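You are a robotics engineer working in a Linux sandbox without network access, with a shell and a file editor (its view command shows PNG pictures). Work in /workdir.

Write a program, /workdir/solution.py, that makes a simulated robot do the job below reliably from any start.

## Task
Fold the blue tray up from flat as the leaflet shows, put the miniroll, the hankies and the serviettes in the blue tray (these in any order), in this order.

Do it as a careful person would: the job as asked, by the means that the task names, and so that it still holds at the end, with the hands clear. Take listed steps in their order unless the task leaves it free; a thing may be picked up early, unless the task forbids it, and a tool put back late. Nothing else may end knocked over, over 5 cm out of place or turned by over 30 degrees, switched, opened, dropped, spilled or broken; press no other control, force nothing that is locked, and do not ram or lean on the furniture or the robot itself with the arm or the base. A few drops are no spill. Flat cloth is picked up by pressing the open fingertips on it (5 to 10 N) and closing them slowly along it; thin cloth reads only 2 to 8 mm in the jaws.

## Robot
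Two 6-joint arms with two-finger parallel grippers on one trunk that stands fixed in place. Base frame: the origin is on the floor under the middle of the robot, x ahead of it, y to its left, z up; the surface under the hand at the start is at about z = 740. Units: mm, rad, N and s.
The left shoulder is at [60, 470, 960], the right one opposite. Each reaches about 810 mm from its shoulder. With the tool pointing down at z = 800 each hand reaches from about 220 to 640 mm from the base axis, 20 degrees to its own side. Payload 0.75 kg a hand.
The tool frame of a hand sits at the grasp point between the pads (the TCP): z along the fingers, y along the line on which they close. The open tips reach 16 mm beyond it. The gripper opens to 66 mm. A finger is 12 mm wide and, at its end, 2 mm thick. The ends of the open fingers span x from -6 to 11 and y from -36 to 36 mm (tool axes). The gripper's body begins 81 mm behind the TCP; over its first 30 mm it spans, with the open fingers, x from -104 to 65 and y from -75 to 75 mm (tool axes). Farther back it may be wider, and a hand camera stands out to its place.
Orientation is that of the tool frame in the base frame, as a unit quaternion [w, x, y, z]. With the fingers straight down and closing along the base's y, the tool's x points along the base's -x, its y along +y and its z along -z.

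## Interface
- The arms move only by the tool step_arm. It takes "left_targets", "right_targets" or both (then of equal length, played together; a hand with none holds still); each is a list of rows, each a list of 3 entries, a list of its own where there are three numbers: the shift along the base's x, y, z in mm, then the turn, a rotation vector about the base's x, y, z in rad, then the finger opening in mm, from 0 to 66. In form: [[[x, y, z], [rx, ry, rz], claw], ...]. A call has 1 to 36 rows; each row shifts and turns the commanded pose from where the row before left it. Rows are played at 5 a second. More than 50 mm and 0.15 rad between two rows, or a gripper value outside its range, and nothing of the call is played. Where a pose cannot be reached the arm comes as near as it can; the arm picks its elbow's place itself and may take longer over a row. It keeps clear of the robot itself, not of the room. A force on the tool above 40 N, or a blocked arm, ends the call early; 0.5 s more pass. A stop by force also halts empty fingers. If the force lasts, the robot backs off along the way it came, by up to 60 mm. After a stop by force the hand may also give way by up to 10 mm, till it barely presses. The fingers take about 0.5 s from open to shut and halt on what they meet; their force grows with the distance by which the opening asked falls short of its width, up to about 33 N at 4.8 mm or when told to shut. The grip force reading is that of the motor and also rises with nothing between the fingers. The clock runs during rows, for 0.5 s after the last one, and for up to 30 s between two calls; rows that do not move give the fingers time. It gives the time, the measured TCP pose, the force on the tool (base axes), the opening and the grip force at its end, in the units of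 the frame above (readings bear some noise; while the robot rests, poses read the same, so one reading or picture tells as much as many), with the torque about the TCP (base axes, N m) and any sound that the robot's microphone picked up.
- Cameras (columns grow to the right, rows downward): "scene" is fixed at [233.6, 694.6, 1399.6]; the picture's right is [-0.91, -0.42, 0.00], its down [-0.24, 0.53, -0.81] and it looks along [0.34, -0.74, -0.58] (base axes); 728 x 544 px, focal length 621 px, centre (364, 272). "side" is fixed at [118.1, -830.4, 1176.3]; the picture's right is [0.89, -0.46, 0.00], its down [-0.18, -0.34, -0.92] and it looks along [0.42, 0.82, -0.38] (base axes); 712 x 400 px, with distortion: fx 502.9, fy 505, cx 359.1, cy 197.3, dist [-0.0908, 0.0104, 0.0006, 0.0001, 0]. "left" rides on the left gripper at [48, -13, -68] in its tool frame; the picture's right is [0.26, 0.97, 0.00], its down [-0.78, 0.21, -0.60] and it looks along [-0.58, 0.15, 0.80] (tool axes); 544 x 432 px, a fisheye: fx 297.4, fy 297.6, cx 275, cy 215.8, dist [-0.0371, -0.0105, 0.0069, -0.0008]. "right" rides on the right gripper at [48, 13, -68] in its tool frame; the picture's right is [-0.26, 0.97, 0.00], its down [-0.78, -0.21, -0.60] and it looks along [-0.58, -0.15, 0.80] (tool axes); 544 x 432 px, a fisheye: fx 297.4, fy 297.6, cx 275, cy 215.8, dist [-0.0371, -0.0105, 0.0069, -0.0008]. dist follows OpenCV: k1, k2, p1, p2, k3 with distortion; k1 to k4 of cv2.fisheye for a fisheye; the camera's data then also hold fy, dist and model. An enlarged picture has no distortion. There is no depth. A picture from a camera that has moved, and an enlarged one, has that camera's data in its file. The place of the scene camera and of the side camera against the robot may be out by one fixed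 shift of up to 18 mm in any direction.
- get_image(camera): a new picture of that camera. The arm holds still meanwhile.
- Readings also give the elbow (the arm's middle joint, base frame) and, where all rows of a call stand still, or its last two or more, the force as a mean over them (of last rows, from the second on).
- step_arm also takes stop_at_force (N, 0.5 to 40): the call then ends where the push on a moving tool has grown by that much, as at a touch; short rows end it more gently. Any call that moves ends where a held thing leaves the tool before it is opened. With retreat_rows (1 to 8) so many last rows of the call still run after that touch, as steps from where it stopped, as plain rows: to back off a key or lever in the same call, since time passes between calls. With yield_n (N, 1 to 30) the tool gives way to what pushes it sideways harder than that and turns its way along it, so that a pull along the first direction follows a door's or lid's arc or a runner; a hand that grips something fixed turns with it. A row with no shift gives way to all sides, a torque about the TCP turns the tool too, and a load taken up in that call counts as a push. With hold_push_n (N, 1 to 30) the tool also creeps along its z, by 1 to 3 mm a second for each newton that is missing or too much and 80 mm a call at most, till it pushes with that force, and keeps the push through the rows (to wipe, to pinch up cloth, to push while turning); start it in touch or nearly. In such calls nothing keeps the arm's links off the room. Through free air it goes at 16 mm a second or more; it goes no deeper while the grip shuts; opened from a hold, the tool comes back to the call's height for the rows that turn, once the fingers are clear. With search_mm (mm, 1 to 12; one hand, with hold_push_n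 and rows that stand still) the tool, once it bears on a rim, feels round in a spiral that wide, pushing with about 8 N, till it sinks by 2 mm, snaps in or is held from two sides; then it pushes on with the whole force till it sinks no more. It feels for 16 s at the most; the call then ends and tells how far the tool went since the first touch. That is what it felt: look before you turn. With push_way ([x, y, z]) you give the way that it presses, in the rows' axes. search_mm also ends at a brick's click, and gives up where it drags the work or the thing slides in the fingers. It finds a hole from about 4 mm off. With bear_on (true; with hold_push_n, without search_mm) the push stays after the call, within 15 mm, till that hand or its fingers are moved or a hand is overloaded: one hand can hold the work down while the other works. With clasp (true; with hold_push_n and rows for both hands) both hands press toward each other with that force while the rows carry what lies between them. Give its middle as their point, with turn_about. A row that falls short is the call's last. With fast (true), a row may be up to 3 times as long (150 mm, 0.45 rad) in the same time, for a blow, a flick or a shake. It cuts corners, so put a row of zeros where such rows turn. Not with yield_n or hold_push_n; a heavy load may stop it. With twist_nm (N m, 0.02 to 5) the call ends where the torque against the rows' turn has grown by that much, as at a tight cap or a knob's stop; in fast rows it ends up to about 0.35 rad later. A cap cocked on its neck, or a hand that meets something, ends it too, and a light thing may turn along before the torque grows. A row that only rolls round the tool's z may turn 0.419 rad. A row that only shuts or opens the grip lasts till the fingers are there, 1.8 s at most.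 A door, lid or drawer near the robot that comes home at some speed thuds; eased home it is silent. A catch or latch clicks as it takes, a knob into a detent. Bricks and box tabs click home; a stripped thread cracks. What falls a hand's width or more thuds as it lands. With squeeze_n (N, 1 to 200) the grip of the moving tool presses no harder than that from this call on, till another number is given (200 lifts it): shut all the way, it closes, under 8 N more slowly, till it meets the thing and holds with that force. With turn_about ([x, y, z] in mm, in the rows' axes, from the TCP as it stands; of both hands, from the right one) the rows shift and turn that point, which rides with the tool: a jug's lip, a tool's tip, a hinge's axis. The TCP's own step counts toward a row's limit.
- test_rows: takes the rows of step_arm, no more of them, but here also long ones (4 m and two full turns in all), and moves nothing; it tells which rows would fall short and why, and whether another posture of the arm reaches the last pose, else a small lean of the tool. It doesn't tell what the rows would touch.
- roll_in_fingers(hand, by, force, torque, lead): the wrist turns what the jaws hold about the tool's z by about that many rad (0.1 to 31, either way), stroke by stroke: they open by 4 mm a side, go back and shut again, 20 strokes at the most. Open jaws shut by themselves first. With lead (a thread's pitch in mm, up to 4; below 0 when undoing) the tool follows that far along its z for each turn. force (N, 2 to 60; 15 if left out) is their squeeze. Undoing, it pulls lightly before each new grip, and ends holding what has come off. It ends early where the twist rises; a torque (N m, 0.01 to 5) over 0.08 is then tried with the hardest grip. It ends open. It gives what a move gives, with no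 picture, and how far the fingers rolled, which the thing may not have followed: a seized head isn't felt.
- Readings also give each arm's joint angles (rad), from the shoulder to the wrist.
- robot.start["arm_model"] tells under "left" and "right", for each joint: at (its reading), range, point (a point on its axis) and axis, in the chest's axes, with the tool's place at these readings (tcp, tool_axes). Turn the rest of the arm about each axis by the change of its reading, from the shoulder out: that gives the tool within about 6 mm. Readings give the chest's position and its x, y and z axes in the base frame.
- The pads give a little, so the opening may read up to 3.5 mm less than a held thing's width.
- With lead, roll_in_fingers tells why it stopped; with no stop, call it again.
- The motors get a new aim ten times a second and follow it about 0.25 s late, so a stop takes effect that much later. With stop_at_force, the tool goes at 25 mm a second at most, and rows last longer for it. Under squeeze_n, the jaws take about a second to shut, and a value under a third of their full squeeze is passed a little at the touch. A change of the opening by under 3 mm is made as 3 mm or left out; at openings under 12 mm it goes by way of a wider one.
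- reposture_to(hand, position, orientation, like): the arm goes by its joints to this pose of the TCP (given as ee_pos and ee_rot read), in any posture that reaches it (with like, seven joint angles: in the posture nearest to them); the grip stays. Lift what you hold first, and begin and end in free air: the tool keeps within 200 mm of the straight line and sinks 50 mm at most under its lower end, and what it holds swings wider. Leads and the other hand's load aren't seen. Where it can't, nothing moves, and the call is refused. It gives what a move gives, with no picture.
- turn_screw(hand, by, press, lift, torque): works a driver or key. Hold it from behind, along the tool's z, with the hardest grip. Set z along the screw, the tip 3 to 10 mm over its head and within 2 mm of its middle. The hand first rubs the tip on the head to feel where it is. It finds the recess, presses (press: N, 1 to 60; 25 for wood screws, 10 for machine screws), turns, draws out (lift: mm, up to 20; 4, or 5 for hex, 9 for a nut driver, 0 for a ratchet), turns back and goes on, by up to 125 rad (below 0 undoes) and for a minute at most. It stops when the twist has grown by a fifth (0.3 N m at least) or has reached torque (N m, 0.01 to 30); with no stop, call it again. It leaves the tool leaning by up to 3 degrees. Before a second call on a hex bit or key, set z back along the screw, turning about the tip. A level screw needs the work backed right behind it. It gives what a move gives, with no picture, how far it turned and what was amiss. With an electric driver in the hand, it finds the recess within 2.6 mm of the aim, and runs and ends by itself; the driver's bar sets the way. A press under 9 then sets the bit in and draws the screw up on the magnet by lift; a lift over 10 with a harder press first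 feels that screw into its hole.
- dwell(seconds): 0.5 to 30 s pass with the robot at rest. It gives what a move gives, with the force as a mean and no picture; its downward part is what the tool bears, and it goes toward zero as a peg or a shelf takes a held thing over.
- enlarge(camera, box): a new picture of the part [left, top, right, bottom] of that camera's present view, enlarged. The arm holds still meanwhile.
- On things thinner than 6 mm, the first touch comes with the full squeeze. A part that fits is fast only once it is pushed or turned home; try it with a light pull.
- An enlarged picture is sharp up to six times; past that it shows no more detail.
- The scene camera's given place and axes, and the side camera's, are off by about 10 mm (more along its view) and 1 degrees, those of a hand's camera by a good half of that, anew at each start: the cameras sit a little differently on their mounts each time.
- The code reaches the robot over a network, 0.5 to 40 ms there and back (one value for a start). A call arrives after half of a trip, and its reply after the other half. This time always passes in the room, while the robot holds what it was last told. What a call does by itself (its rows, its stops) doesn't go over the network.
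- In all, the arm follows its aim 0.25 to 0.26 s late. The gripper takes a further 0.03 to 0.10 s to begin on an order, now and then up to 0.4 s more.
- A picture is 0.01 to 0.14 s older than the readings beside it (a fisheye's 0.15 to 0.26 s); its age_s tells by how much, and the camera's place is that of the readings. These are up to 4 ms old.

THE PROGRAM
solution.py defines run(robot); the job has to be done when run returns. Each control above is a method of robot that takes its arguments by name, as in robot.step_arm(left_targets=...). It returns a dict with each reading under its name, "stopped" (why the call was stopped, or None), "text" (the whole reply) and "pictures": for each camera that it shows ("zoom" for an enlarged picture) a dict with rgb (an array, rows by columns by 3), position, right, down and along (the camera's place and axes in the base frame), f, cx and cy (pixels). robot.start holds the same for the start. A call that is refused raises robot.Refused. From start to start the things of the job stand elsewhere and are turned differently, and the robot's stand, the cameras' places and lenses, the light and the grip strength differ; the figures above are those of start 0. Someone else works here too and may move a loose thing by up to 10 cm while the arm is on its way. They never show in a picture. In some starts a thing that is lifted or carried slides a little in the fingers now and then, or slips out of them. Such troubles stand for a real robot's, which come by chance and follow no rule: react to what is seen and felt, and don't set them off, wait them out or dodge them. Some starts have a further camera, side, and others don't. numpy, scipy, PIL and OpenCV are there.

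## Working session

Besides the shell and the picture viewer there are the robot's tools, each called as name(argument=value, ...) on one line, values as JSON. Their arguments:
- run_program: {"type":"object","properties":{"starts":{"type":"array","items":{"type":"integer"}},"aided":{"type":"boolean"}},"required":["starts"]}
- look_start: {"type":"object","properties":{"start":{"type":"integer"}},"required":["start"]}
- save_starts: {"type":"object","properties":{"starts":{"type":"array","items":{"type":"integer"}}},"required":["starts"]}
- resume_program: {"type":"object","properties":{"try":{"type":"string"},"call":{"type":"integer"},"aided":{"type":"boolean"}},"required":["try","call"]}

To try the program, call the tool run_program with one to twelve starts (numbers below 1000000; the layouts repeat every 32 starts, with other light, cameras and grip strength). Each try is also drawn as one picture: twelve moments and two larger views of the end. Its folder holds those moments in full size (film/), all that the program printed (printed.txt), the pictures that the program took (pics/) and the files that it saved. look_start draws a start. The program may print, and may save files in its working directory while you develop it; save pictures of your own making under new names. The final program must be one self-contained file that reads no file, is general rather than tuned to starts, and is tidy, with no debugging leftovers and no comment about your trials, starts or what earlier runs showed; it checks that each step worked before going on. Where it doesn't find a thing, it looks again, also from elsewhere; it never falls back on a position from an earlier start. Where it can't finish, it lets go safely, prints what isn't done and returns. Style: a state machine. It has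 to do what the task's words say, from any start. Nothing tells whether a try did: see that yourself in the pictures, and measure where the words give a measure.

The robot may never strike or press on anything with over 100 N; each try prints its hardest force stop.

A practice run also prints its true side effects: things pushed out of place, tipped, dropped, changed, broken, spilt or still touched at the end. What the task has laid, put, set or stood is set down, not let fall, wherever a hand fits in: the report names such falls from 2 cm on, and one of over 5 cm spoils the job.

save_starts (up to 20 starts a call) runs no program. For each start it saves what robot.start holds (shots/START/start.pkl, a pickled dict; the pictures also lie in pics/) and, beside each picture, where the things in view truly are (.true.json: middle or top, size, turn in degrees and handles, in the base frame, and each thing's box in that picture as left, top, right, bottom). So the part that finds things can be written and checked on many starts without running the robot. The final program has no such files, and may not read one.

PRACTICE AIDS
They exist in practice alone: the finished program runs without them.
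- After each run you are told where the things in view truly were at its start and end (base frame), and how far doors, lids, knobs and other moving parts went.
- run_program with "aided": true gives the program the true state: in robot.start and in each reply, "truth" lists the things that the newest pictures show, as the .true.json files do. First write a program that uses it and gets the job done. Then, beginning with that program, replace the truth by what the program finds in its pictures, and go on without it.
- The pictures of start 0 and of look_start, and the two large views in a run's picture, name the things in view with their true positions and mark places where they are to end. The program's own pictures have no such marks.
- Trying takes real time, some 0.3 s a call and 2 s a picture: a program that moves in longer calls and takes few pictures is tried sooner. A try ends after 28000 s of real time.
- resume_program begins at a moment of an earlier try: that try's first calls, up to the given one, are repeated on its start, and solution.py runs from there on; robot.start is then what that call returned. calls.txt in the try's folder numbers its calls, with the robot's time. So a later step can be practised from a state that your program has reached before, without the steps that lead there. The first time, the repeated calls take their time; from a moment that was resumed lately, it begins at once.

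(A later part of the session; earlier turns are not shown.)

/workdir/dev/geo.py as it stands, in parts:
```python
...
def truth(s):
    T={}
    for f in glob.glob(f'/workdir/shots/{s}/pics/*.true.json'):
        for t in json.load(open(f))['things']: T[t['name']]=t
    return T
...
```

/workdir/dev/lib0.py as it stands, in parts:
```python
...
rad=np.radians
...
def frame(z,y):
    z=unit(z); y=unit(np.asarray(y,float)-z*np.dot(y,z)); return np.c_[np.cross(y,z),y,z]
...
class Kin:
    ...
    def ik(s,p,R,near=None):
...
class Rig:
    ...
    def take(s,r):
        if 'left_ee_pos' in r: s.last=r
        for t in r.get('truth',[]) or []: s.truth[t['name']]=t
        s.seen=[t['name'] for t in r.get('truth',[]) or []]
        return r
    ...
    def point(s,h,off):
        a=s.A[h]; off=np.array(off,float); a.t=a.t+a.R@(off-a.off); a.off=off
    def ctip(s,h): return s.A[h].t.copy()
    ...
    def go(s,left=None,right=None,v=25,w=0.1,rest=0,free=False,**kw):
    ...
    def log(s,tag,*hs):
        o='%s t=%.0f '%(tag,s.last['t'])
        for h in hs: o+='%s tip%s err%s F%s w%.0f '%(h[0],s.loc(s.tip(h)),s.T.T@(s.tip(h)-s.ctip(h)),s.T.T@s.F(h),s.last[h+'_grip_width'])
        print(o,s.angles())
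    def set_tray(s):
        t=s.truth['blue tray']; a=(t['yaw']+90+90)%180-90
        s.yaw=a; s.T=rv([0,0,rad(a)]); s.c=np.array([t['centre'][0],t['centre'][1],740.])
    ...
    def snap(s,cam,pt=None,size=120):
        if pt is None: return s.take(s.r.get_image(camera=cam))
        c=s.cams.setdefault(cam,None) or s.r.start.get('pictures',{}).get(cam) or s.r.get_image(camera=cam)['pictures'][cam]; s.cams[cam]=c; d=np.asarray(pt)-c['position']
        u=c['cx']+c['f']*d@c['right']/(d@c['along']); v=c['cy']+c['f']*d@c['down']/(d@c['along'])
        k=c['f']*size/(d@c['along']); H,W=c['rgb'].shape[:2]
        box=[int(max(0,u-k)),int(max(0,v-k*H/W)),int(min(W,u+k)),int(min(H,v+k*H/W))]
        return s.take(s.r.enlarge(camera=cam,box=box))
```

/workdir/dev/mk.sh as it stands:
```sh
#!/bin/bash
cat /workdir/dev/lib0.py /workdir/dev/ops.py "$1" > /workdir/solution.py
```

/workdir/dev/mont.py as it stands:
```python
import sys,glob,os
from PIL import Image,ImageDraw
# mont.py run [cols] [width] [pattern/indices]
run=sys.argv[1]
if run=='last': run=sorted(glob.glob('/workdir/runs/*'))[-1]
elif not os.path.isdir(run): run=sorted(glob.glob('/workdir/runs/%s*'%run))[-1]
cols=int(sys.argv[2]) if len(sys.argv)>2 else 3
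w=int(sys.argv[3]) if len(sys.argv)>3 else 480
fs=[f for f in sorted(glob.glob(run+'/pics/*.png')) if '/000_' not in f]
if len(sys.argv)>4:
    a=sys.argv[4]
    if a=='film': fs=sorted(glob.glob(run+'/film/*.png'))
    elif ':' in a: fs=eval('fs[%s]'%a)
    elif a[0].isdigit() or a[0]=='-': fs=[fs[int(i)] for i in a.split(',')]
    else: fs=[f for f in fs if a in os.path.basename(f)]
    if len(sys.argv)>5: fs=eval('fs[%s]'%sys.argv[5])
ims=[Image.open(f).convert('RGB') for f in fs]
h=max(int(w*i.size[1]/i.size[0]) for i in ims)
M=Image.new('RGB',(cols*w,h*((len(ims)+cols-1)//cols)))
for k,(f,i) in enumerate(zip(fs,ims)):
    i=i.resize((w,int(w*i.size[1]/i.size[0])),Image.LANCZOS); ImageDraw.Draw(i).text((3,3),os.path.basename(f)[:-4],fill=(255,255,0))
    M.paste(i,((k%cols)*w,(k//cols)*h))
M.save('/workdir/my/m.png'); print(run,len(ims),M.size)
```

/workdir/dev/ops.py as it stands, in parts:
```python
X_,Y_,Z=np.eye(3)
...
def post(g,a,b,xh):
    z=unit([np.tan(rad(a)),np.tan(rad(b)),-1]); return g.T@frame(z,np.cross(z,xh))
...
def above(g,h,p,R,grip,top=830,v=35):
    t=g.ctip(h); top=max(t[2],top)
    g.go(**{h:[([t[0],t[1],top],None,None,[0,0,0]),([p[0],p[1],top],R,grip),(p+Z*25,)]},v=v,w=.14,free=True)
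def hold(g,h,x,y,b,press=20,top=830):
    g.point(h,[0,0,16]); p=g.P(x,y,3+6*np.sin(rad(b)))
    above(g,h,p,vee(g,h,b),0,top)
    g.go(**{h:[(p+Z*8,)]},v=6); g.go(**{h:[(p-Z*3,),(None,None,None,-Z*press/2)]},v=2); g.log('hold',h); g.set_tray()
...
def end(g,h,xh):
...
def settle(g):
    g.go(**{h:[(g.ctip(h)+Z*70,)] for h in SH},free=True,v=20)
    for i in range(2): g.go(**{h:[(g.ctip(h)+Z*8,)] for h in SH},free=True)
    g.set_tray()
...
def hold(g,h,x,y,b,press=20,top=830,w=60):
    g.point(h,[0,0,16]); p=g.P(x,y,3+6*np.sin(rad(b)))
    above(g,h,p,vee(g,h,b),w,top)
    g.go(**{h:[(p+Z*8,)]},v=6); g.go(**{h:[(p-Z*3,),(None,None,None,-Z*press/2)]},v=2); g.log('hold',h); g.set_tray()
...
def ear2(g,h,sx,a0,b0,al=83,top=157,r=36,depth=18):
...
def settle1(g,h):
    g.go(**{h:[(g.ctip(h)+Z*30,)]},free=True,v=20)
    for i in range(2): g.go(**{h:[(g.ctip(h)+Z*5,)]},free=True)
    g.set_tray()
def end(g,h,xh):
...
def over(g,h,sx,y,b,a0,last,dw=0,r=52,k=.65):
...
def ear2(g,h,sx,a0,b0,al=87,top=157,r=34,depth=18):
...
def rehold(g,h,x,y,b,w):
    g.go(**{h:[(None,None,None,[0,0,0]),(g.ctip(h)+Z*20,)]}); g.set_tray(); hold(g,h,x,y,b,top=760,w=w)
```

View /workdir/my/m.png

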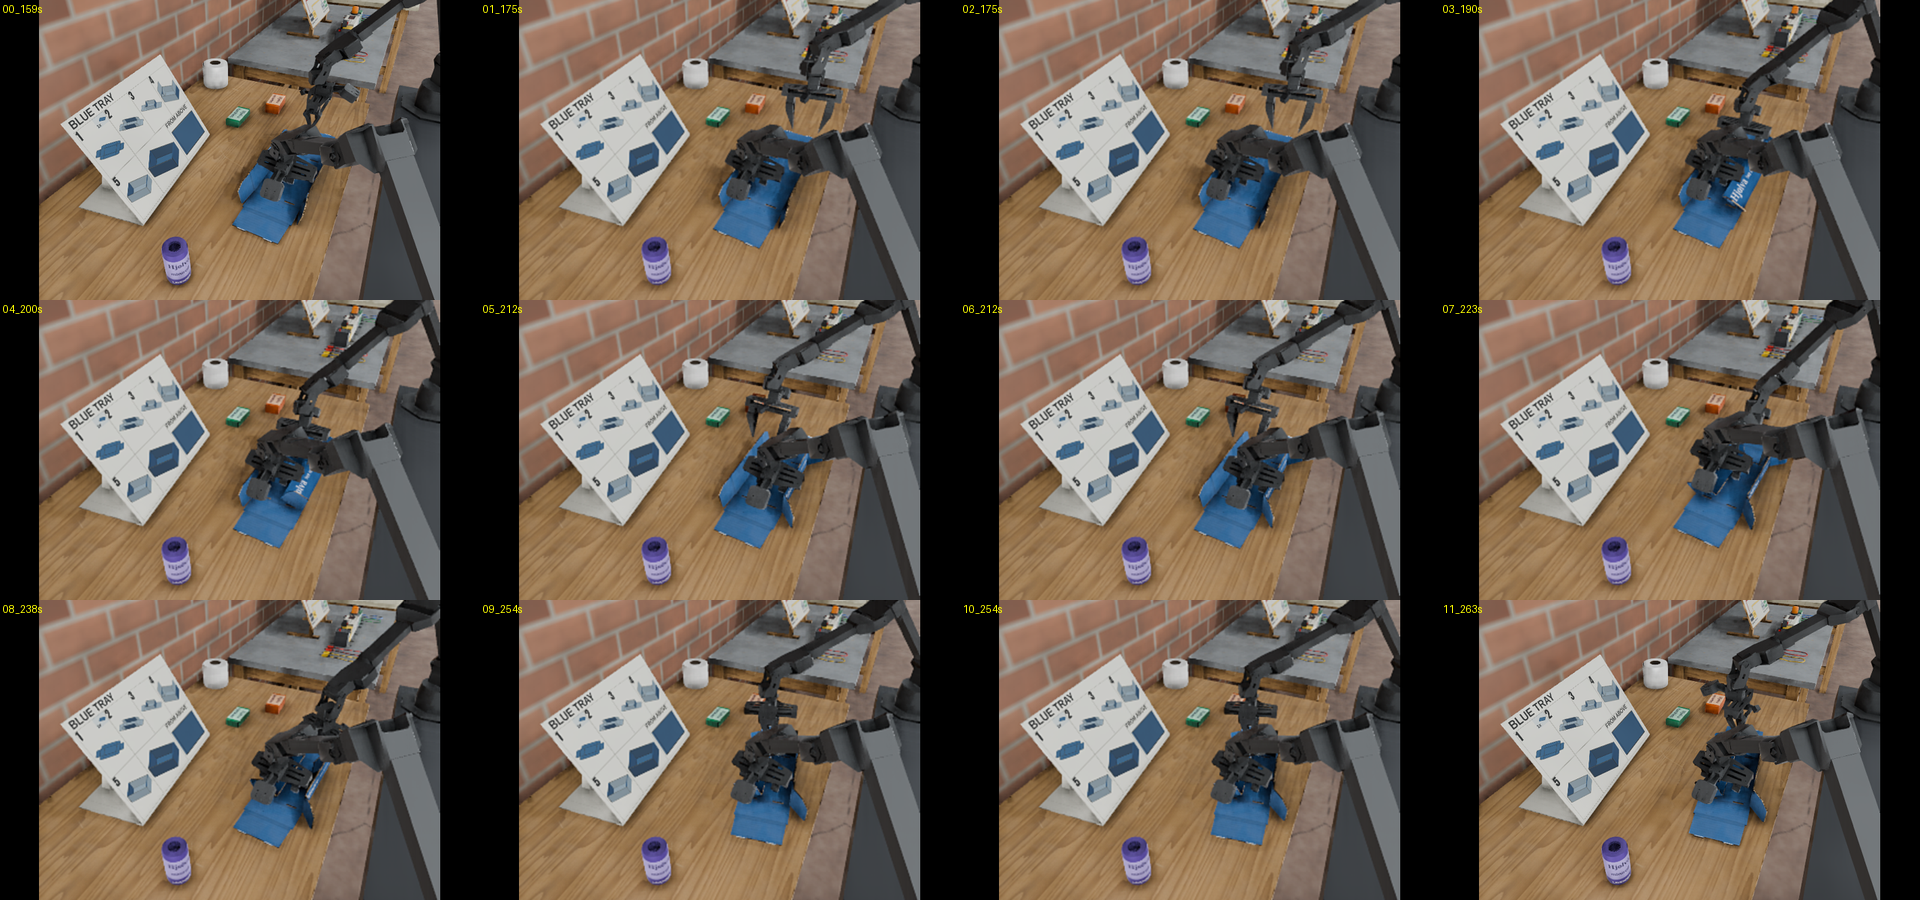

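```bash
cd /workdir; cat > dev/e18.py <<'EOF'
def run(robot):
    g=Rig(robot); settle(g); now=lambda n:g.truth['blue tray '+n]['now']
    hold(g,'left',28,60,14,w=24)
    over(g,'right',-1,-60,14,now('front wall'),147,dw=8); g.log('L','left')
    rehold(g,'left',-28,60,14,24)
    over(g,'right',1,-70,18,now('back wall'),149,dw=8); g.log('L','left')
    if not 80<now('back wall')<105: return
    rehold(g,'left',0,65,16,56)
    ear2(g,'right',-1,now('front wall'),now('right front ear'),al=89); ear2(g,'right',1,now('back wall'),now('right back ear'),al=89)
    g.snap('right')
    if min(now('right front ear'),now('right back ear'))<60: return
    end(g,'right',-X_)
    g.snap('right')
EOF
dev/mk.sh dev/e18.py
```

```text
(no output)
```

resume_program(try="031_start0", call=103, aided=true)

```text
start 0: the program ran to its end; ended at 284 s after 61 calls; force stops 0; side effects: none; picture: runs/038_start0/film.png
truly, at the start (base frame, mm): blue tray middle [428.0, -38.0, 741.0], turned -92.0 degrees; miniroll middle [532.0, 359.0, 789.0], turned -37.0 degrees; blue tray inside top [432.0, -38.0, 743.0], turned -92.0 degrees; hankies middle [681.0, -271.0, 753.0], turned 89.0 degrees; serviettes middle [589.0, -413.0, 758.0], turned 93.0 degrees; blue tray left front ear middle [338.0, 101.0, 741.0], turned to 0.0 degrees (shut 90.0, open 0.0); blue tray right wall top middle [421.0, -212.0, 741.0], turned to 0.0 degrees (shut 90.0, open 0.0); blue tray right front ear middle [326.0, -168.0, 741.0], turned to 0.0 degrees (shut 90.0, open 0.0); blue tray right outer wall middle [422.0, -177.0, 741.0], turned to 0.0 degrees (shut 90.0, open 0.0); blue tray left wall top middle [436.0, 137.0, 741.0], turned to 0.0 degrees (shut 90.0, open 0.0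); blue tray right inner wall middle [419.0, -247.0, 741.0], turned to 0.0 degrees (shut 90.0, open 0.0); blue tray left outer wall middle [434.0, 102.0, 741.0], turned to 0.0 degrees (shut 90.0, open 0.0); blue tray left inner wall middle [437.0, 171.0, 741.0], turned to 0.0 degrees (shut 90.0, open 0.0); blue tray front wall middle [330.0, -33.0, 741.0], turned to 0.0 degrees (shut 90.0, open 0.0); blue tray right back ear middle [519.0, -176.0, 741.0], turned to 0.0 degrees (shut 90.0, open 0.0); blue tray left back ear middle [531.0, 93.0, 741.0], turned to 0.0 degrees (shut 90.0, open 0.0)
truly, at the end (base frame, mm): blue tray middle [400.0, -46.0, 741.0], turned -92.0 degrees; miniroll middle [532.0, 359.0, 789.0], turned -37.0 degrees; blue tray inside top [404.0, -46.0, 743.0], turned -92.0 degrees; hankies middle [681.0, -271.0, 753.0], turned 89.0 degrees; serviettes middle [589.0, -413.0, 758.0], turned 93.0 degrees; blue tray right inner wall middle [396.0, -170.0, 813.0], turned to 71.8 degrees (shut 90.0, open 0.0); blue tray left outer wall middle [405.0, 94.0, 742.0], turned to 0.5 degrees (shut 90.0, open 0.0); blue tray right wall top middle [396.0, -196.0, 793.0], turned to 26.1 degrees (shut 90.0, open 0.0); blue tray right back ear middle [436.0, -156.0, 774.0], turned to 84.1 degrees (shut 90.0, open 0.0); blue tray right front ear middle [358.0, -153.0, 774.0], turned to 83.6 degrees (shut 90.0, open 0.0); blue tray right outer wall middle [396.0, -175.0, 766.0], turned to 50.2 degrees (shut 90.0, open 0.0); blue tray left back ear middle [490.0, 81.0, 771.0], turned to -33.6 degrees (shut 90.0, open 0.0); blue tray back wall middle [469.0, -49.0, 773.0], turned to 86.3 degrees (shut 90.0, open 0.0); blue tray left wall top middle [406.0, 128.0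, 742.0], turned to 0.1 degrees (shut 90.0, open 0.0); blue tray left front ear middle [324.0, 89.0, 771.0], turned to -23.7 degrees (shut 90.0, open 0.0); blue tray front wall middle [331.0, -44.0, 773.0], turned to 85.6 degrees (shut 90.0, open 0.0)
truly, parts that move: blue tray left front ear turns from 90 (shut) to 0 (open) degrees: 0 at the start, -47.2 to 0 on the way, -23.7 at the end; blue tray right wall top turns from 90 (shut) to 0 (open) degrees: 0 at the start, 0 to 57.5 on the way, 26.1 at the end; blue tray right front ear turns from 90 (shut) to 0 (open) degrees: 0 at the start, -47.2 to 149.6 on the way, 83.6 at the end; blue tray right outer wall turns from 90 (shut) to 0 (open) degrees: 0 at the start, 0 to 90.5 on the way, 50.2 at the end; blue tray left wall top turns from 90 (shut) to 0 (open) degrees: 0 at the start, 0 to 0.1 on the way, 0.1 at the end; blue tray right inner wall turns from 90 (shut) to 0 (open) degrees: 0 at the start, 0 to 129.5 on the way, 71.8 at the end; blue tray left outer wall turns from 90 (shut) to 0 (open) degrees: 0 at the start, 0 to 0.8 on the way, 0.5 at the end; blue tray left inner wall turns from 90 (shut) to 0 (open) degrees: 0 at the start, -0.1 to 0 on the way, -0.1 at the end
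 | [401.0, -38.0, 741.0] -93.0 t0
eared t=240  fw=88.5 bw=92.1 lfe=-23.7 lbe=-33.8 rfe=78.6 rbe=-33.9 riw~14.4 | [401.0, -38.0, 741.0] -93.0 t0
ear 1 1 margin 0.41
earin t=245 r tip[  75.3 -137.4   38.7] err[ 1.   0.9 -4.6] F[ 8.6  8.1 -3.9] w44  fw=88.4 bw=92.1 lfe=-23.7 lbe=-33.8 rfe=78.6 rbe=-33.9 riw=14.4 | [401.0, -38.0, 741.0] -93.0 t0
eargrip t=248 r tip[  74.7 -137.9   39.1] err[ 0.4  0.4 -4.2] F[9.9 7.8 0. ] w2  fw=88.4 bw=89.6 lfe=-23.7 lbe=-33.8 rfe=78.6 rbe=-14.2 riw=14.4 | [401.0, -38.0, 741.0] -93.0 t0
eartop t=253 r tip[ 50.9 -74.4  40.1] err[-3.1 -0.6 -3.5] F[-9.7 -7.7  0.6] w2  fw=88.4 bw=85.3 lfe=-23.7 lbe=-33.8 rfe=78.6 rbe=149.8 riw~14.4 | [401.0, -38.0, 741.0] -93.0 t0
eared t=257  fw=88.4 bw=86.0 lfe=-23.7 lbe=-33.8 rfe=78.6 rbe=76.3 riw~14.4 | [401.0, -38.0, 741.0] -93.0 t0
end15 t=266 r tip[   1.2 -208.    57.1] err[ 1.2 -0.7 -1.4] F[-1.  -2.  -5.9] w0  fw=88.4 bw=86.0 lfe=-23.7 lbe=-33.8 rfe=78.6 rbe=76.3 row=12.9 rwt=11.7 riw=35.9 | [401.0, -38.0, 741.0] -93.0 t0
e1 t=270 r tip[   2.3 -144.7   82.7] err[ 2.3 -3.  -1.5] F[-4.6 -5.9  3.1] w66  fw=83.5 bw=81.8 lfe=-23.7 lbe=-33.8 rfe=83.6 rbe=82.5 row=57.5 rwt=13.7 riw=65.3 | [401.0, -38.0, 741.0] -93.0 t0
e2 t=272 r tip[   2.1 -108.9   64. ] err[ 2.1 -0.3 -0.9] F[-5.3 -6.4  3.5] w66  fw=83.3 bw=81.8 lfe=-23.7 lbe=-33.8 rfe=87.4 rbe=87.1 row=77.4 rwt=13.7 riw=87.0 | [401.0, -38.0, 741.0] -93.0 t0
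e3 t=275 r tip[ -0.1 -92.1  41. ] err[-0.1  2.1 -1.9] F[-5.3 -5.   2.3] w58  fw=83.3 bw=81.9 lfe=-23.7 lbe=-33.8 rfe=88.9 rbe=88.7 row=85.8 rwt=10.6 riw=114.6 | [401.0, -38.0, 741.0] -93.0 t0
   !! stopped in row 8 (right hand): the held thing left the tool; the commanded pose is now the measured one
e4 t=278 r tip[ -1.6 -96.3  22. ] err[0. 0. 0.] F[-1.3 -1.5  0.2] w30  fw=83.5 bw=83.4 lfe=-23.7 lbe=-33.8 rfe=89.9 rbe=89.9 row=90.4 rwt=26.2 riw=129.5 | [401.0, -38.0, 741.0] -93.0 t0
   !! stopped in row 4 (right hand): the held thing left the tool; the commanded pose is now the measured one
e5 t=280 r tip[  0.8 -99.7  17.9] err[0. 0. 0.] F[-1.4 -1.5  0.1] w19  fw=83.7 bw=83.6 lfe=-23.7 lbe=-33.8 rfe=89.9 rbe=89.9 row=90.3 rwt=44.8 riw=122.9 | [402.0, -38.0, 741.0] -93.0 t0
pinch t=282 r tip[   1.2 -105.7   16.9] err[ 1.2 -0.7 -7.1] F[-3.3 -3.8  1.2] w8  fw=83.8 bw=83.7 lfe=-23.7 lbe=-33.8 rfe=90.0 rbe=90.0 row=90.5 rwt=57.5 riw=122.0 | [401.0, -39.0, 742.0] -92.0 t0
ended t=284  fw=85.6 bw=86.3 lfe=-23.7 lbe=-33.6 rfe=83.6 rbe=84.1 row=50.2 rwt=26.1 riw=71.8 | [400.0, -46.0, 741.0] -92.0 t0
```

```bash
cd /workdir; cut -c1-200 runs/038*/printed.txt | head -24; python3 dev/mont.py last 4 400 -9:
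```

```text
hold t=167 l tip[27.4 60.2  2.3] err[-0.6  0.2  0.9] F[ 1.4 -1.8 25.9] w24  fw=75.7 bw=74.4 lfe=-12.5 lbe=-5.8 rfe~-12.5 rbe=-5.8 riw=14.4 | [405.0, -38.0, 741.0] -94.0 t0
over136 t=180 r tip[-27.9 -61.   36.6] err[ 3.3 -1.  -3.1] F[-8.3 -2.4  4.5] w66  fw=139.1 bw=74.4 lfe=-12.7 lbe=-5.8 rfe=-12.7 rbe=-5.8 riw~14.4 | [405.0, -38.0, 741.0] -94.0 t0
overend t=182 r tip[-22.7 -61.1  29.8] err[ 1.8 -1.1 -2.5] F[-7.1 -3.8 16.2] w66  fw=147.9 bw=74.4 lfe=-29.6 lbe=-5.8 rfe=-29.6 rbe=-5.8 riw~14.4 | [405.0, -38.0, 741.0] -94.0 t0
dwelt t=190 r tip[-20.7 -61.2  27.1] err[ 3.8 -1.2 -5.2] F[-5.2  0.3 10.5] w66  fw=151.7 bw=74.4 lfe=-47.2 lbe=-5.8 rfe=-47.2 rbe=-5.8 riw~14.4 | [405.0, -38.0, 741.0] -94.0 t0
overed t=192  fw=89.9 bw=74.4 lfe=-23.7 lbe=-5.8 rfe=-23.7 rbe=-5.8 riw~14.4 | [405.0, -38.0, 741.0] -94.0 t0
L t=192 l tip[26.3 62.   2.3] err[-0.5  0.1  0.9] F[-0.7  0.3 24.8] w24  fw=89.9 bw=74.4 lfe=-23.7 lbe=-5.8 rfe=-23.7 rbe=-5.8 riw~14.4 | [405.0, -38.0, 741.0] -94.0 t0
hold t=199 l tip[-27.2  59.9   2.5] err[ 0.8 -0.1  1. ] F[-3.2  3.3 23.4] w24  fw=89.8 bw=74.4 lfe=-23.7 lbe=-5.8 rfe=-23.7 rbe=-5.8 riw~14.4 | [405.0, -38.0, 741.0] -94.0 t0
over136 t=205 r tip[ 25.6 -72.6  40.1] err[-5.6 -2.6  0.4] F[11.3  8.  -0.3] w66  fw=89.8 bw=138.5 lfe=-23.7 lbe=-8.4 rfe=-23.7 rbe=-8.4 riw=14.4 | [405.0, -39.0, 741.0] -94.0 t0
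overend t=206 r tip[ 20.2 -72.6  33.9] err[-3.3 -2.6  3.1] F[ 8.9  5.8 14.4] w66  fw=89.8 bw=146.3 lfe=-23.7 lbe=-24.5 rfe=-23.7 rbe=-24.5 riw=14.4 | [405.0, -39.0, 741.0] -94.0 t0
dwelt t=215 r tip[ 13.4 -74.4  24.9] err[-10.1  -4.4  -5.8] F[6.2 4.1 6.9] w66  fw=86.7 bw=157.2 lfe=-23.7 lbe=-65.5 rfe=-23.7 rbe=-65.5 riw=14.4 | [404.0, -39.0, 741.0] -95.0 t0
overed t=217  fw=86.1 bw=92.7 lfe=-23.7 lbe=-33.9 rfe=-23.7 rbe=-33.9 riw~14.4 | [404.0, -39.0, 741.0] -95.0 t0
L t=217 l tip[-27.9  60.1   2.5] err[ 0.2 -0.5  1. ] F[-1.3  3.3 24.2] w24  fw=86.1 bw=92.7 lfe=-23.7 lbe=-33.9 rfe=-23.7 rbe=-33.9 riw~14.4 | [404.0, -39.0, 741.0] -95.0 t0
hold t=224 l tip[ 1.7 62.7  2.7] err[ 1.7 -2.3  1. ] F[-3.   3.  23.5] w56  fw=84.1 bw=92.1 lfe=-23.7 lbe=-33.9 rfe=-23.7 rbe=-33.9 riw~14.4 | [401.0, -38.0, 741.0] -93.0 t0
ear -1 -1 margin 0.34
earin t=227 r tip[ -70.8 -136.9   45.2] err[3.5 1.3 1.9] F[-2.9 -4.4  2.3] w44  fw=84.1 bw=92.1 lfe=-23.7 lbe=-33.9 rfe=-23.7 rbe~-33.9 riw=14.4 | [401.0, -38.0, 741.0] -93.0 t0
eargrip t=230 r tip[ -71.2 -136.5   45.2] err[3.1 1.7 1.9] F[-4.1 -4.7  3.9] w2  fw=91.4 bw=92.1 lfe=-23.7 lbe=-33.9 rfe=-8.6 rbe~-33.9 riw=14.4 | [401.0, -38.0, 741.0] -93.0 t0
eartop t=235 r tip[-52.1 -74.8  44.2] err[ 1.8 -1.1  0.6] F[2.3 2.7 8.4] w3  fw=88.1 bw=92.1 lfe=-23.7 lbe=-33.8 rfe=149.6 rbe=-33.9 riw~14.4 | [401.0, -38.0, 741.0] -93.0 t0
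eared t=240  fw=88.5 bw=92.1 lfe=-23.7 lbe=-33.8 rfe=78.6 rbe=-33.9 riw~14.4 | [401.0, -38.0, 741.0] -93.0 t0
ear 1 1 margin 0.41
earin t=245 r tip[  75.3 -137.4   38.7] err[ 1.   0.9 -4.6] F[ 8.6  8.1 -3.9] w44  fw=88.4 bw=92.1 lfe=-23.7 lbe=-33.8 rfe=78.6 rbe=-33.9 riw=14.4 | [401.0, -38.0, 741.0] -93.0 t0
eargrip t=248 r tip[  74.7 -137.9   39.1] err[ 0.4  0.4 -4.2] F[9.9 7.8 0. ] w2  fw=88.4 bw=89.6 lfe=-23.7 lbe=-33.8 rfe=78.6 rbe=-14.2 riw=14.4 | [401.0, -38.0, 741.0] -93.0 t0
eartop t=253 r tip[ 50.9 -74.4  40.1] err[-3.1 -0.6 -3.5] F[-9.7 -7.7  0.6] w2  fw=88.4 bw=85.3 lfe=-23.7 lbe=-33.8 rfe=78.6 rbe=149.8 riw~14.4 | [401.0, -38.0, 741.0] -93.0 t0
eared t=257  fw=88.4 bw=86.0 lfe=-23.7 lbe=-33.8 rfe=78.6 rbe=76.3 riw~14.4 | [401.0, -38.0, 741.0] -93.0 t0
end15 t=266 r tip[   1.2 -208.    57.1] err[ 1.2 -0.7 -1.4] F[-1.  -2.  -5.9] w0  fw=88.4 bw=86.0 lfe=-23.7 lbe=-33.8 rfe=78.6 rbe=76.3 row=12.9 rwt=11.7 riw=35.9 | [401.0, -38.0, 741.0] -93.0 t0
/workdir/runs/038_start0 9 (1600, 951)
```

View /workdir/my/m.png

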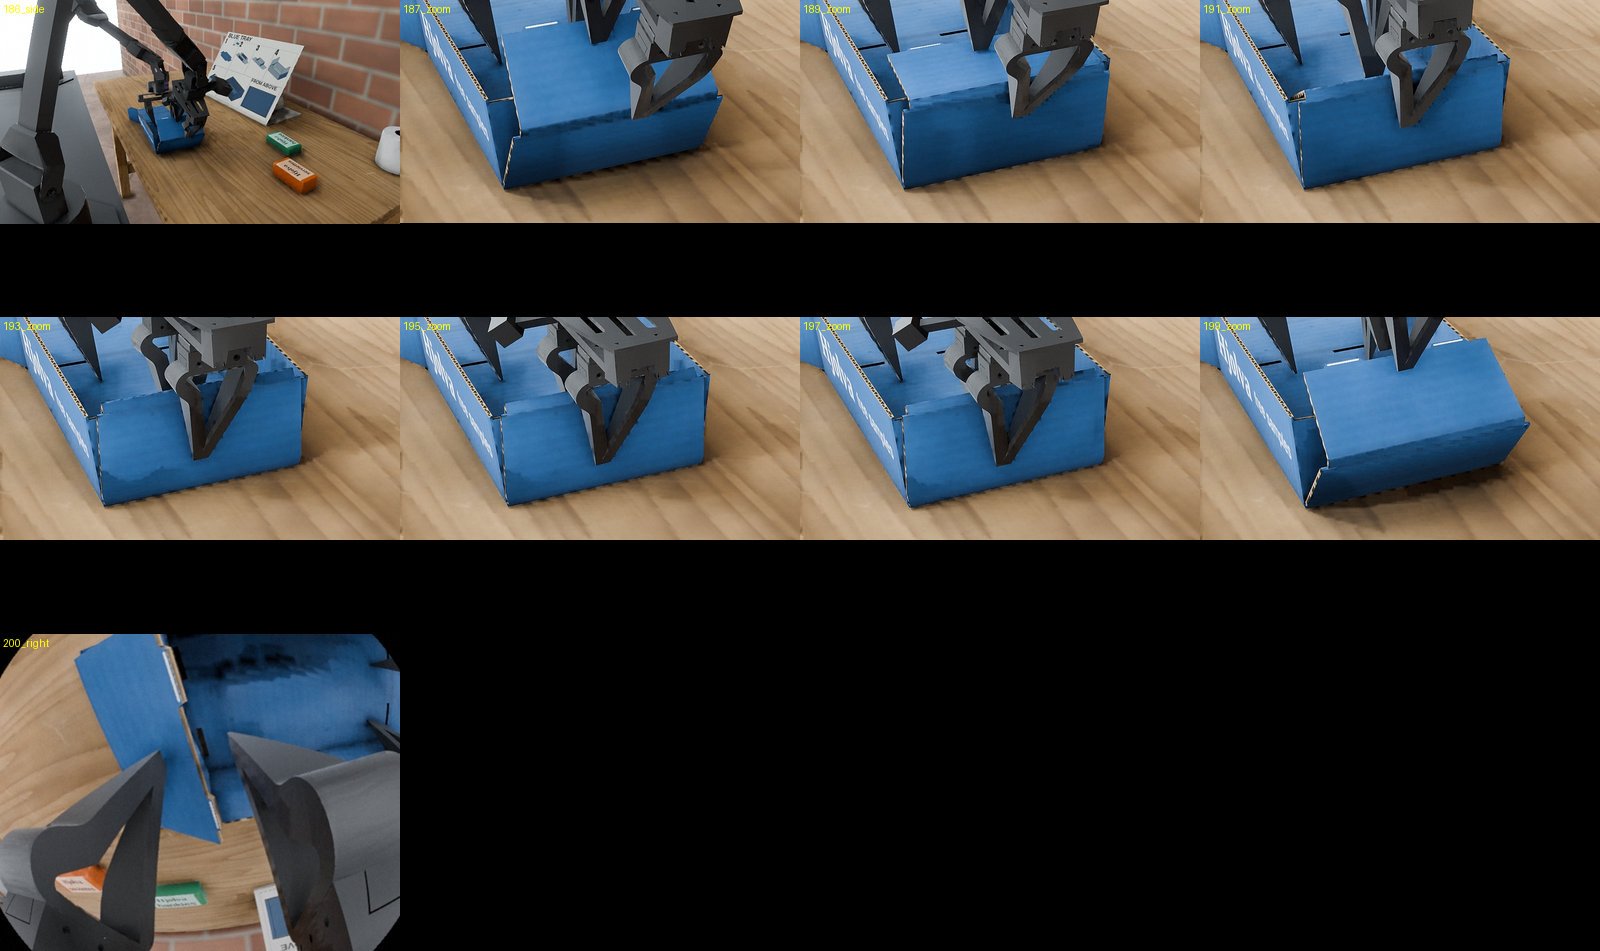

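```bash
cd /workdir
grep -n "22[2-7]\.[0-9] s" runs/038_start0/calls.txt
cat >> dev/ops.py <<'EOF'
def ear2(g,h,sx,a0,b0,al=89,top=166,r=36,depth=14,dw=4):
    sy=SIDE[h]; g.point(h,[0,0,16]); b1=max(b0,-12)
    def at(a,b,s,up=0,w=None):
        a,b=rad(a),rad(b); u=np.array([sx*np.cos(a),0,np.sin(a)]); n=np.array([-sx*np.sin(a),0,np.cos(a)])
        d=Y_*sy*np.cos(b)+n*np.sin(b)
        return (g.P(*(np.array([sx*66.5,sy*105,1.4])+u*(60-depth+up)+d*r)),g.T@frame(-u,np.cross(-u,s*d)),w)
    path=lambda s:[at(al,b,s) for b in np.linspace(b1,top,23)]
    def jump(s):
        q=np.array([g.A[h].K.ik(t-R@g.A[h].off,R) for t,R,_ in path(s)]); return abs(np.diff(q,axis=0)).max()
    s=min((1,-1),key=jump)
    R=at(al,b1,s)[1]; o=at(a0,b0,s,30)[0]; t=g.ctip(h); zt=max(t[2],o[2])
    g.go(**{h:[([t[0],t[1],zt],),(o,R,44)]},v=30,w=.14,free=True)
    g.go(**{h:[(at(a0,b0,s)[0],),(path(s)[0][0],),(None,None,0)]},v=12)
    g.go(**{h:path(s)},v=12,w=.145); g.log('eartop',h)
    g.take(g.r.dwell(seconds=dw)); g.log('dwelt',h)
    g.go(**{h:[at(al,b,s) for b in np.linspace(top,90,11)[1:]]+[(None,None,24),(None,),at(al,90,s,35)]},v=12,w=.145); g.log('eared'); g.set_tray()
def chain(h1,h2,h3,s,o=0):
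    a1,a2,a3=rad(h1),rad(h1+h2),rad(h1+h2+h3); u=lambda a:np.array([np.cos(a),np.sin(a)])
    return np.array([108.4,1.4])+63*u(a1)+6.7*u(a2)+s*u(a3)+o*u(a3-np.pi/2)
def end(g,h,xh):
    P=g.P; sy=SIDE[h]; g.point(h,[0,0,16])
    RR=lambda l:post(g,0,-sy*l,xh)
    def at(p,l,w): return (P(0,sy*(p[0]+w/2*np.cos(rad(l))),p[1]-w/2*np.sin(rad(l))),RR(l),w)
    face=np.array([np.sin(rad(15)),np.cos(rad(15))])
    o=P(0,sy*250,3); above(g,h,o,RR(30),0,850); g.go(**{h:[(o,)]},v=6,free=True)
    W=[at((238,3),30,0)]+[at(chain(*a,62,3)-14*face,30,0) for a in ((2,6,20),(6,9,25),(15,11,31))]
    g.go(**{h:W},v=5); g.log('end15',h)
    def seg(tag,*K,n=3,pic=True,**kw):
        K=np.array(K,float); W=[]
        for a,b in zip(K,K[1:]):
            for i in range(1,n+1):
                k=a+(b-a)*i/n; W.append(at(chain(*k[:4],2.5),k[4],round(k[5])))
        for i in range(3):
            if not g.go(**{h:W},v=7,**kw)['stopped']: break
            W=W[-1:]
        g.log(tag,h)
        if pic: g.snap('side',P(0,sy*100,40),130)
    K=[(20,11,32,48,30,0),(35,12,34,42,30,0),(52,12,36,35,30,0),(70,12,36,29,28,0),(88,12,38,26,26,0),(90,28,38,26,25,16),(90,50,38,26,22,38),(90,72,40,28,14,38),(90,88,50,33,6,32),(90,90,68,41,0,25),(90,90,84,46,0,13)]
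    seg('e1',*K[:5],pic=False); seg('e2',*K[4:6],pic=False); seg('e3',*K[5:7]); seg('e4',*K[6:8]); seg('e5',*K[7:9],pic=False); seg('e6',*K[8:11])
    g.go(**{h:[(P(0,sy*105,19),RR(0),0)]},v=3,squeeze_n=12,rest=1); g.log('pinch',h)
    g.go(**{h:[(P(0,sy*105,15),None,None,-Z*10)]},v=2); g.log('seat',h); g.snap('side',P(0,sy*100,40),130)
    g.go(**{h:[(None,None,None,[0,0,0]),(None,None,30),(None,),(g.ctip(h)+Z*70,)]},v=15,squeeze_n=200); g.log('ended'); g.set_tray(); g.snap('side',P(0,sy*100,40),130)
EOF
cat > dev/e19.py <<'EOF'
def run(robot):
    g=Rig(robot); settle1(g,'right'); now=lambda n:g.truth['blue tray '+n]['now']
    g.snap('side')
    ear2(g,'right',-1,86,-24); ear2(g,'right',1,92,-34)
    g.snap('right')
    if min(now('right front ear'),now('right back ear'))<60: return
    end(g,'right',-X_)
    g.snap('right')
EOF
dev/mk.sh dev/e19.py
```

```text
130:130 223.7 s step_arm
131:131 225.6 s step_arm
132:132 227.1 s step_arm
```

resume_program(try="038_start0", call=130, aided=true)

```text
start 0: the program ran to its end; ended at 289 s after 34 calls; force stops 0; side effects: smp tray is still touched; smp tray right inner is still touched; picture: runs/039_start0/film.png
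truly, at the start (base frame, mm): blue tray middle [428.0, -38.0, 741.0], turned -92.0 degrees; miniroll middle [532.0, 359.0, 789.0], turned -37.0 degrees; blue tray inside top [432.0, -38.0, 743.0], turned -92.0 degrees; hankies middle [681.0, -271.0, 753.0], turned 89.0 degrees; serviettes middle [589.0, -413.0, 758.0], turned 93.0 degrees; blue tray left front ear middle [338.0, 101.0, 741.0], turned to 0.0 degrees (shut 90.0, open 0.0); blue tray right wall top middle [421.0, -212.0, 741.0], turned to 0.0 degrees (shut 90.0, open 0.0); blue tray right front ear middle [326.0, -168.0, 741.0], turned to 0.0 degrees (shut 90.0, open 0.0); blue tray right outer wall middle [422.0, -177.0, 741.0], turned to 0.0 degrees (shut 90.0, open 0.0); blue tray left wall top middle [436.0, 137.0, 741.0], turned to 0.0 degrees (shut 90.0, open 0.0); blue tray right inner wall middle [419.0, -247.0, 741.0], turned to 0.0 degrees (shut 90.0, open 0.0); blue tray left outer wall middle [434.0, 102.0, 741.0], turned to 0.0 degrees (shut 90.0, open 0.0); blue tray left inner wall middle [437.0, 171.0, 741.0], turned to 0.0 degrees (shut 90.0, open 0.0); blue tray front wall middle [330.0, -33.0, 741.0], turned to 0.0 degrees (shut 90.0, open 0.0); blue tray right back ear middle [519.0, -176.0, 741.0], turned to 0.0 degrees (shut 90.0, open 0.0); blue tray left back ear middle [531.0, 93.0, 741.0], turned to 0.0 degrees (shut 90.0, open 0.0)
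truly, at the end (base frame, mm): blue tray middle [395.0, -50.0, 741.0], turned -94.0 degrees; miniroll middle [532.0, 359.0, 789.0], turned -37.0 degrees; blue tray inside top [399.0, -50.0, 743.0], turned -94.0 degrees; hankies middle [681.0, -271.0, 753.0], turned 89.0 degrees; serviettes middle [589.0, -413.0, 758.0], turned 93.0 degrees; blue tray right inner wall middle [388.0, -158.0, 811.0], turned to 44.5 degrees (shut 90.0, open 0.0); blue tray right wall top middle [386.0, -189.0, 798.0], turned to 59.1 degrees (shut 90.0, open 0.0); blue tray left outer wall middle [405.0, 90.0, 742.0], turned to 0.1 degrees (shut 90.0, open 0.0); blue tray right back ear middle [426.0, -158.0, 773.0], turned to 89.4 degrees (shut 90.0, open 0.0); blue tray right outer wall middle [387.0, -175.0, 769.0], turned to 58.6 degrees (shut 90.0, open 0.0); blue tray right front ear middle [352.0, -153.0, 772.0], turned to 89.3 degrees (shut 90.0, open 0.0); blue tray left back ear middle [488.0, 74.0, 771.0], turned to -33.8 degrees (shut 90.0, open 0.0); blue tray back wall middle [463.0, -55.0, 773.0], turned to 88.3 degrees (shut 90.0, open 0.0); blue tray left wall top middle [407.0, 124.0, 742.0], turned to -0.1 degrees (shut 90.0, open 0.0); blue tray left front ear middle [326.0, 87.0, 772.0], turned to -23.6 degrees (shut 90.0, open 0.0); blue tray front wall middle [329.0, -46.0, 773.0], turned to 90.3 degrees (shut 90.0, open 0.0)
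truly, parts that move: blue tray left front ear turns from 90 (shut) to 0 (open) degrees: 0 at the start, -47.2 to 0 on the way, -23.6 at the end; blue tray right wall top turns from 90 (shut) to 0 (open) degrees: 0 at the start, 0 to 89.3 on the way, 59.1 at the end; blue tray right front ear turns from 90 (shut) to 0 (open) degrees: 0 at the start, -47.2 to 161.5 on the way, 89.3 at the end; blue tray right outer wall turns from 90 (shut) to 0 (open) degrees: 0 at the start, 0 to 90.5 on the way, 58.6 at the end; blue tray left wall top turns from 90 (shut) to 0 (open) degrees: 0 at the start, -0.1 to 0 on the way, -0.1 at the end; blue tray right inner wall turns from 90 (shut) to 0 (open) degrees: 0 at the start, 0 to 77.2 on the way, 44.5 at the end; blue tray left outer wall turns from 90 (shut) to 0 (open) degrees: 0 at the start, 0 to 0.3 on the way, 0.1 at the end; blue tray left inner wall turns from 90 (shut) to 0 (open) degrees: 0 at the start, -0.1 to 0 on the way, -0.1 at the end
7 lbe=-33.8 rfe=161.5 rbe=-33.9 riw~14.4 | [401.0, -38.0, 741.0] -93.0 t0
eared t=244  fw=88.3 bw=92.1 lfe=-23.7 lbe=-33.8 rfe=93.8 rbe=-33.9 riw=14.4 | [401.0, -38.0, 741.0] -93.0 t0
eartop t=255 r tip[ 52.2 -70.6  42.5] err[-6.4 -0.5 -5. ] F[-8.8 -8.4  2.9] w2  fw=88.3 bw=86.7 lfe=-23.7 lbe=-33.8 rfe=93.8 rbe=157.3 riw~14.4 | [400.0, -39.0, 741.0] -94.0 t0
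dwelt t=259 r tip[ 52.5 -70.3  42.6] err[-6.1 -0.3 -4.9] F[-5.1 -5.7  2.4] w2  fw=88.3 bw=86.5 lfe=-23.7 lbe=-33.8 rfe=93.8 rbe=157.6 riw~14.4 | [400.0, -38.0, 741.0] -94.0 t0
eared t=263  fw=88.3 bw=88.3 lfe=-23.7 lbe=-33.8 rfe=93.8 rbe=90.4 riw=14.4 | [400.0, -38.0, 741.0] -94.0 t0
end15 t=271 r tip[   2.  -208.5   58.4] err[ 2.  -0.5  0.9] F[-1.3 -1.7 -5.8] w0  fw=88.3 bw=88.3 lfe=-23.7 lbe=-33.8 rfe=93.8 rbe=90.3 row=12.7 rwt=11.9 riw=36.2 | [400.0, -38.0, 741.0] -94.0 t0
e1 t=277 r tip[  1.  -92.6  87.9] err[ 1.  -0.8 -2.3] F[-5.6 -5.6  3.2] w0  fw=88.3 bw=88.3 lfe=-23.7 lbe=-33.8 rfe=93.8 rbe=90.3 row=90.4 rwt=8.1 riw=38.0 | [400.0, -38.0, 741.0] -94.0 t0
e2 t=278 r tip[  1.9 -89.4  79.3] err[ 1.9  0.4 -0.5] F[-8.8 -9.4  8.9] w16  fw=88.3 bw=88.3 lfe=-23.7 lbe=-33.8 rfe=93.8 rbe=91.8 row=90.5 rwt=20.2 riw=50.0 | [400.0, -38.0, 741.0] -94.0 t0
e3 t=279 r tip[  1.3 -85.8  73.5] err[1.3 9.2 8.5] F[-9.  -6.  15.7] w37  fw=88.3 bw=88.3 lfe=-23.7 lbe=-33.8 rfe=94.0 rbe=91.4 row=80.3 rwt=74.2 riw=41.4 | [400.0, -38.0, 741.0] -93.0 t0
e4 t=280 r tip[  0.9 -80.7  69.5] err[ 0.9 12.9 15.8] F[-6.9 -5.6 20.7] w37  fw=90.0 bw=88.3 lfe=-23.7 lbe=-33.8 rfe=101.9 rbe=91.4 row=83.6 rwt=81.0 riw=34.6 | [400.0, -38.0, 741.0] -93.0 t0
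e5 t=282 r tip[  1.  -78.   64.9] err[ 1.  15.7 24.8] F[-10.4  -8.7  31.2] w34  fw=91.4 bw=88.3 lfe=-23.7 lbe=-33.8 rfe=102.9 rbe=91.4 row=85.6 rwt=83.9 riw=34.4 | [401.0, -38.0, 741.0] -93.0 t0
e6 t=283 r tip[  1.4 -79.7  35.5] err[ 1.4 21.3 16.6] F[ 4.9 15.5 19.8] w11  fw=91.1 bw=88.3 lfe=-23.7 lbe=-33.8 rfe=89.6 rbe=89.5 row=89.0 rwt=87.8 riw=77.2 | [401.0, -38.0, 741.0] -93.0 t0
pinch t=284 r tip[ -1.  -84.5  30.9] err[-1.  20.5 11.9] F[ 9.6 19.5  4.5] w0  fw=91.1 bw=88.3 lfe=-23.7 lbe=-33.8 rfe=89.5 rbe=89.5 row=88.6 rwt=87.4 riw=68.9 | [400.0, -38.0, 741.0] -93.0 t0
seat t=286 r tip[ -1.9 -83.3  28. ] err[-1.9 21.7 13. ] F[ 5.8 17.3 27.9] w0  fw=91.1 bw=88.3 lfe=-23.7 lbe=-33.8 rfe=89.5 rbe=89.5 row=88.7 rwt=89.3 riw=67.1 | [400.0, -39.0, 741.0] -94.0 t0
ended t=289  fw=90.3 bw=88.3 lfe=-23.6 lbe=-33.8 rfe=89.3 rbe=89.4 row=58.8 rwt=59.2 riw=44.6 | [395.0, -50.0, 741.0] -94.0 t0
```

```bash
cd /workdir; cut -c1-200 runs/039*/printed.txt | head -8; python3 dev/mont.py last 4 400 -8:
```

```text
eartop t=236 r tip[-57.1 -67.4  48.4] err[1.5 2.7 0.9] F[ 7.2 12.9 -3.4] w2  fw=89.0 bw=92.1 lfe=-23.7 lbe=-33.8 rfe=161.4 rbe=-33.9 riw~14.4 | [401.0, -38.0, 741.0] -93.0 t0
dwelt t=240 r tip[-57.7 -67.9  48.4] err[0.9 2.2 0.9] F[ 9.  13.7 -5.6] w2  fw=88.5 bw=92.1 lfe=-23.7 lbe=-33.8 rfe=161.5 rbe=-33.9 riw~14.4 | [401.0, -38.0, 741.0] -93.0 t0
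eared t=244  fw=88.3 bw=92.1 lfe=-23.7 lbe=-33.8 rfe=93.8 rbe=-33.9 riw=14.4 | [401.0, -38.0, 741.0] -93.0 t0
eartop t=255 r tip[ 52.2 -70.6  42.5] err[-6.4 -0.5 -5. ] F[-8.8 -8.4  2.9] w2  fw=88.3 bw=86.7 lfe=-23.7 lbe=-33.8 rfe=93.8 rbe=157.3 riw~14.4 | [400.0, -39.0, 741.0] -94.0 t0
dwelt t=259 r tip[ 52.5 -70.3  42.6] err[-6.1 -0.3 -4.9] F[-5.1 -5.7  2.4] w2  fw=88.3 bw=86.5 lfe=-23.7 lbe=-33.8 rfe=93.8 rbe=157.6 riw~14.4 | [400.0, -38.0, 741.0] -94.0 t0
eared t=263  fw=88.3 bw=88.3 lfe=-23.7 lbe=-33.8 rfe=93.8 rbe=90.4 riw=14.4 | [400.0, -38.0, 741.0] -94.0 t0
end15 t=271 r tip[   2.  -208.5   58.4] err[ 2.  -0.5  0.9] F[-1.3 -1.7 -5.8] w0  fw=88.3 bw=88.3 lfe=-23.7 lbe=-33.8 rfe=93.8 rbe=90.3 row=12.7 rwt=11.9 riw=36.2 | [400.0, -38.0, 741.0] -94.0 t0
e1 t=277 r tip[  1.  -92.6  87.9] err[ 1.  -0.8 -2.3] F[-5.6 -5.6  3.2] w0  fw=88.3 bw=88.3 lfe=-23.7 lbe=-33.8 rfe=93.8 rbe=90.3 row=90.4 rwt=8.1 riw=38.0 | [400.0, -38.0, 741.0] -94.0 t0
/workdir/runs/039_start0 8 (1600, 634)
```

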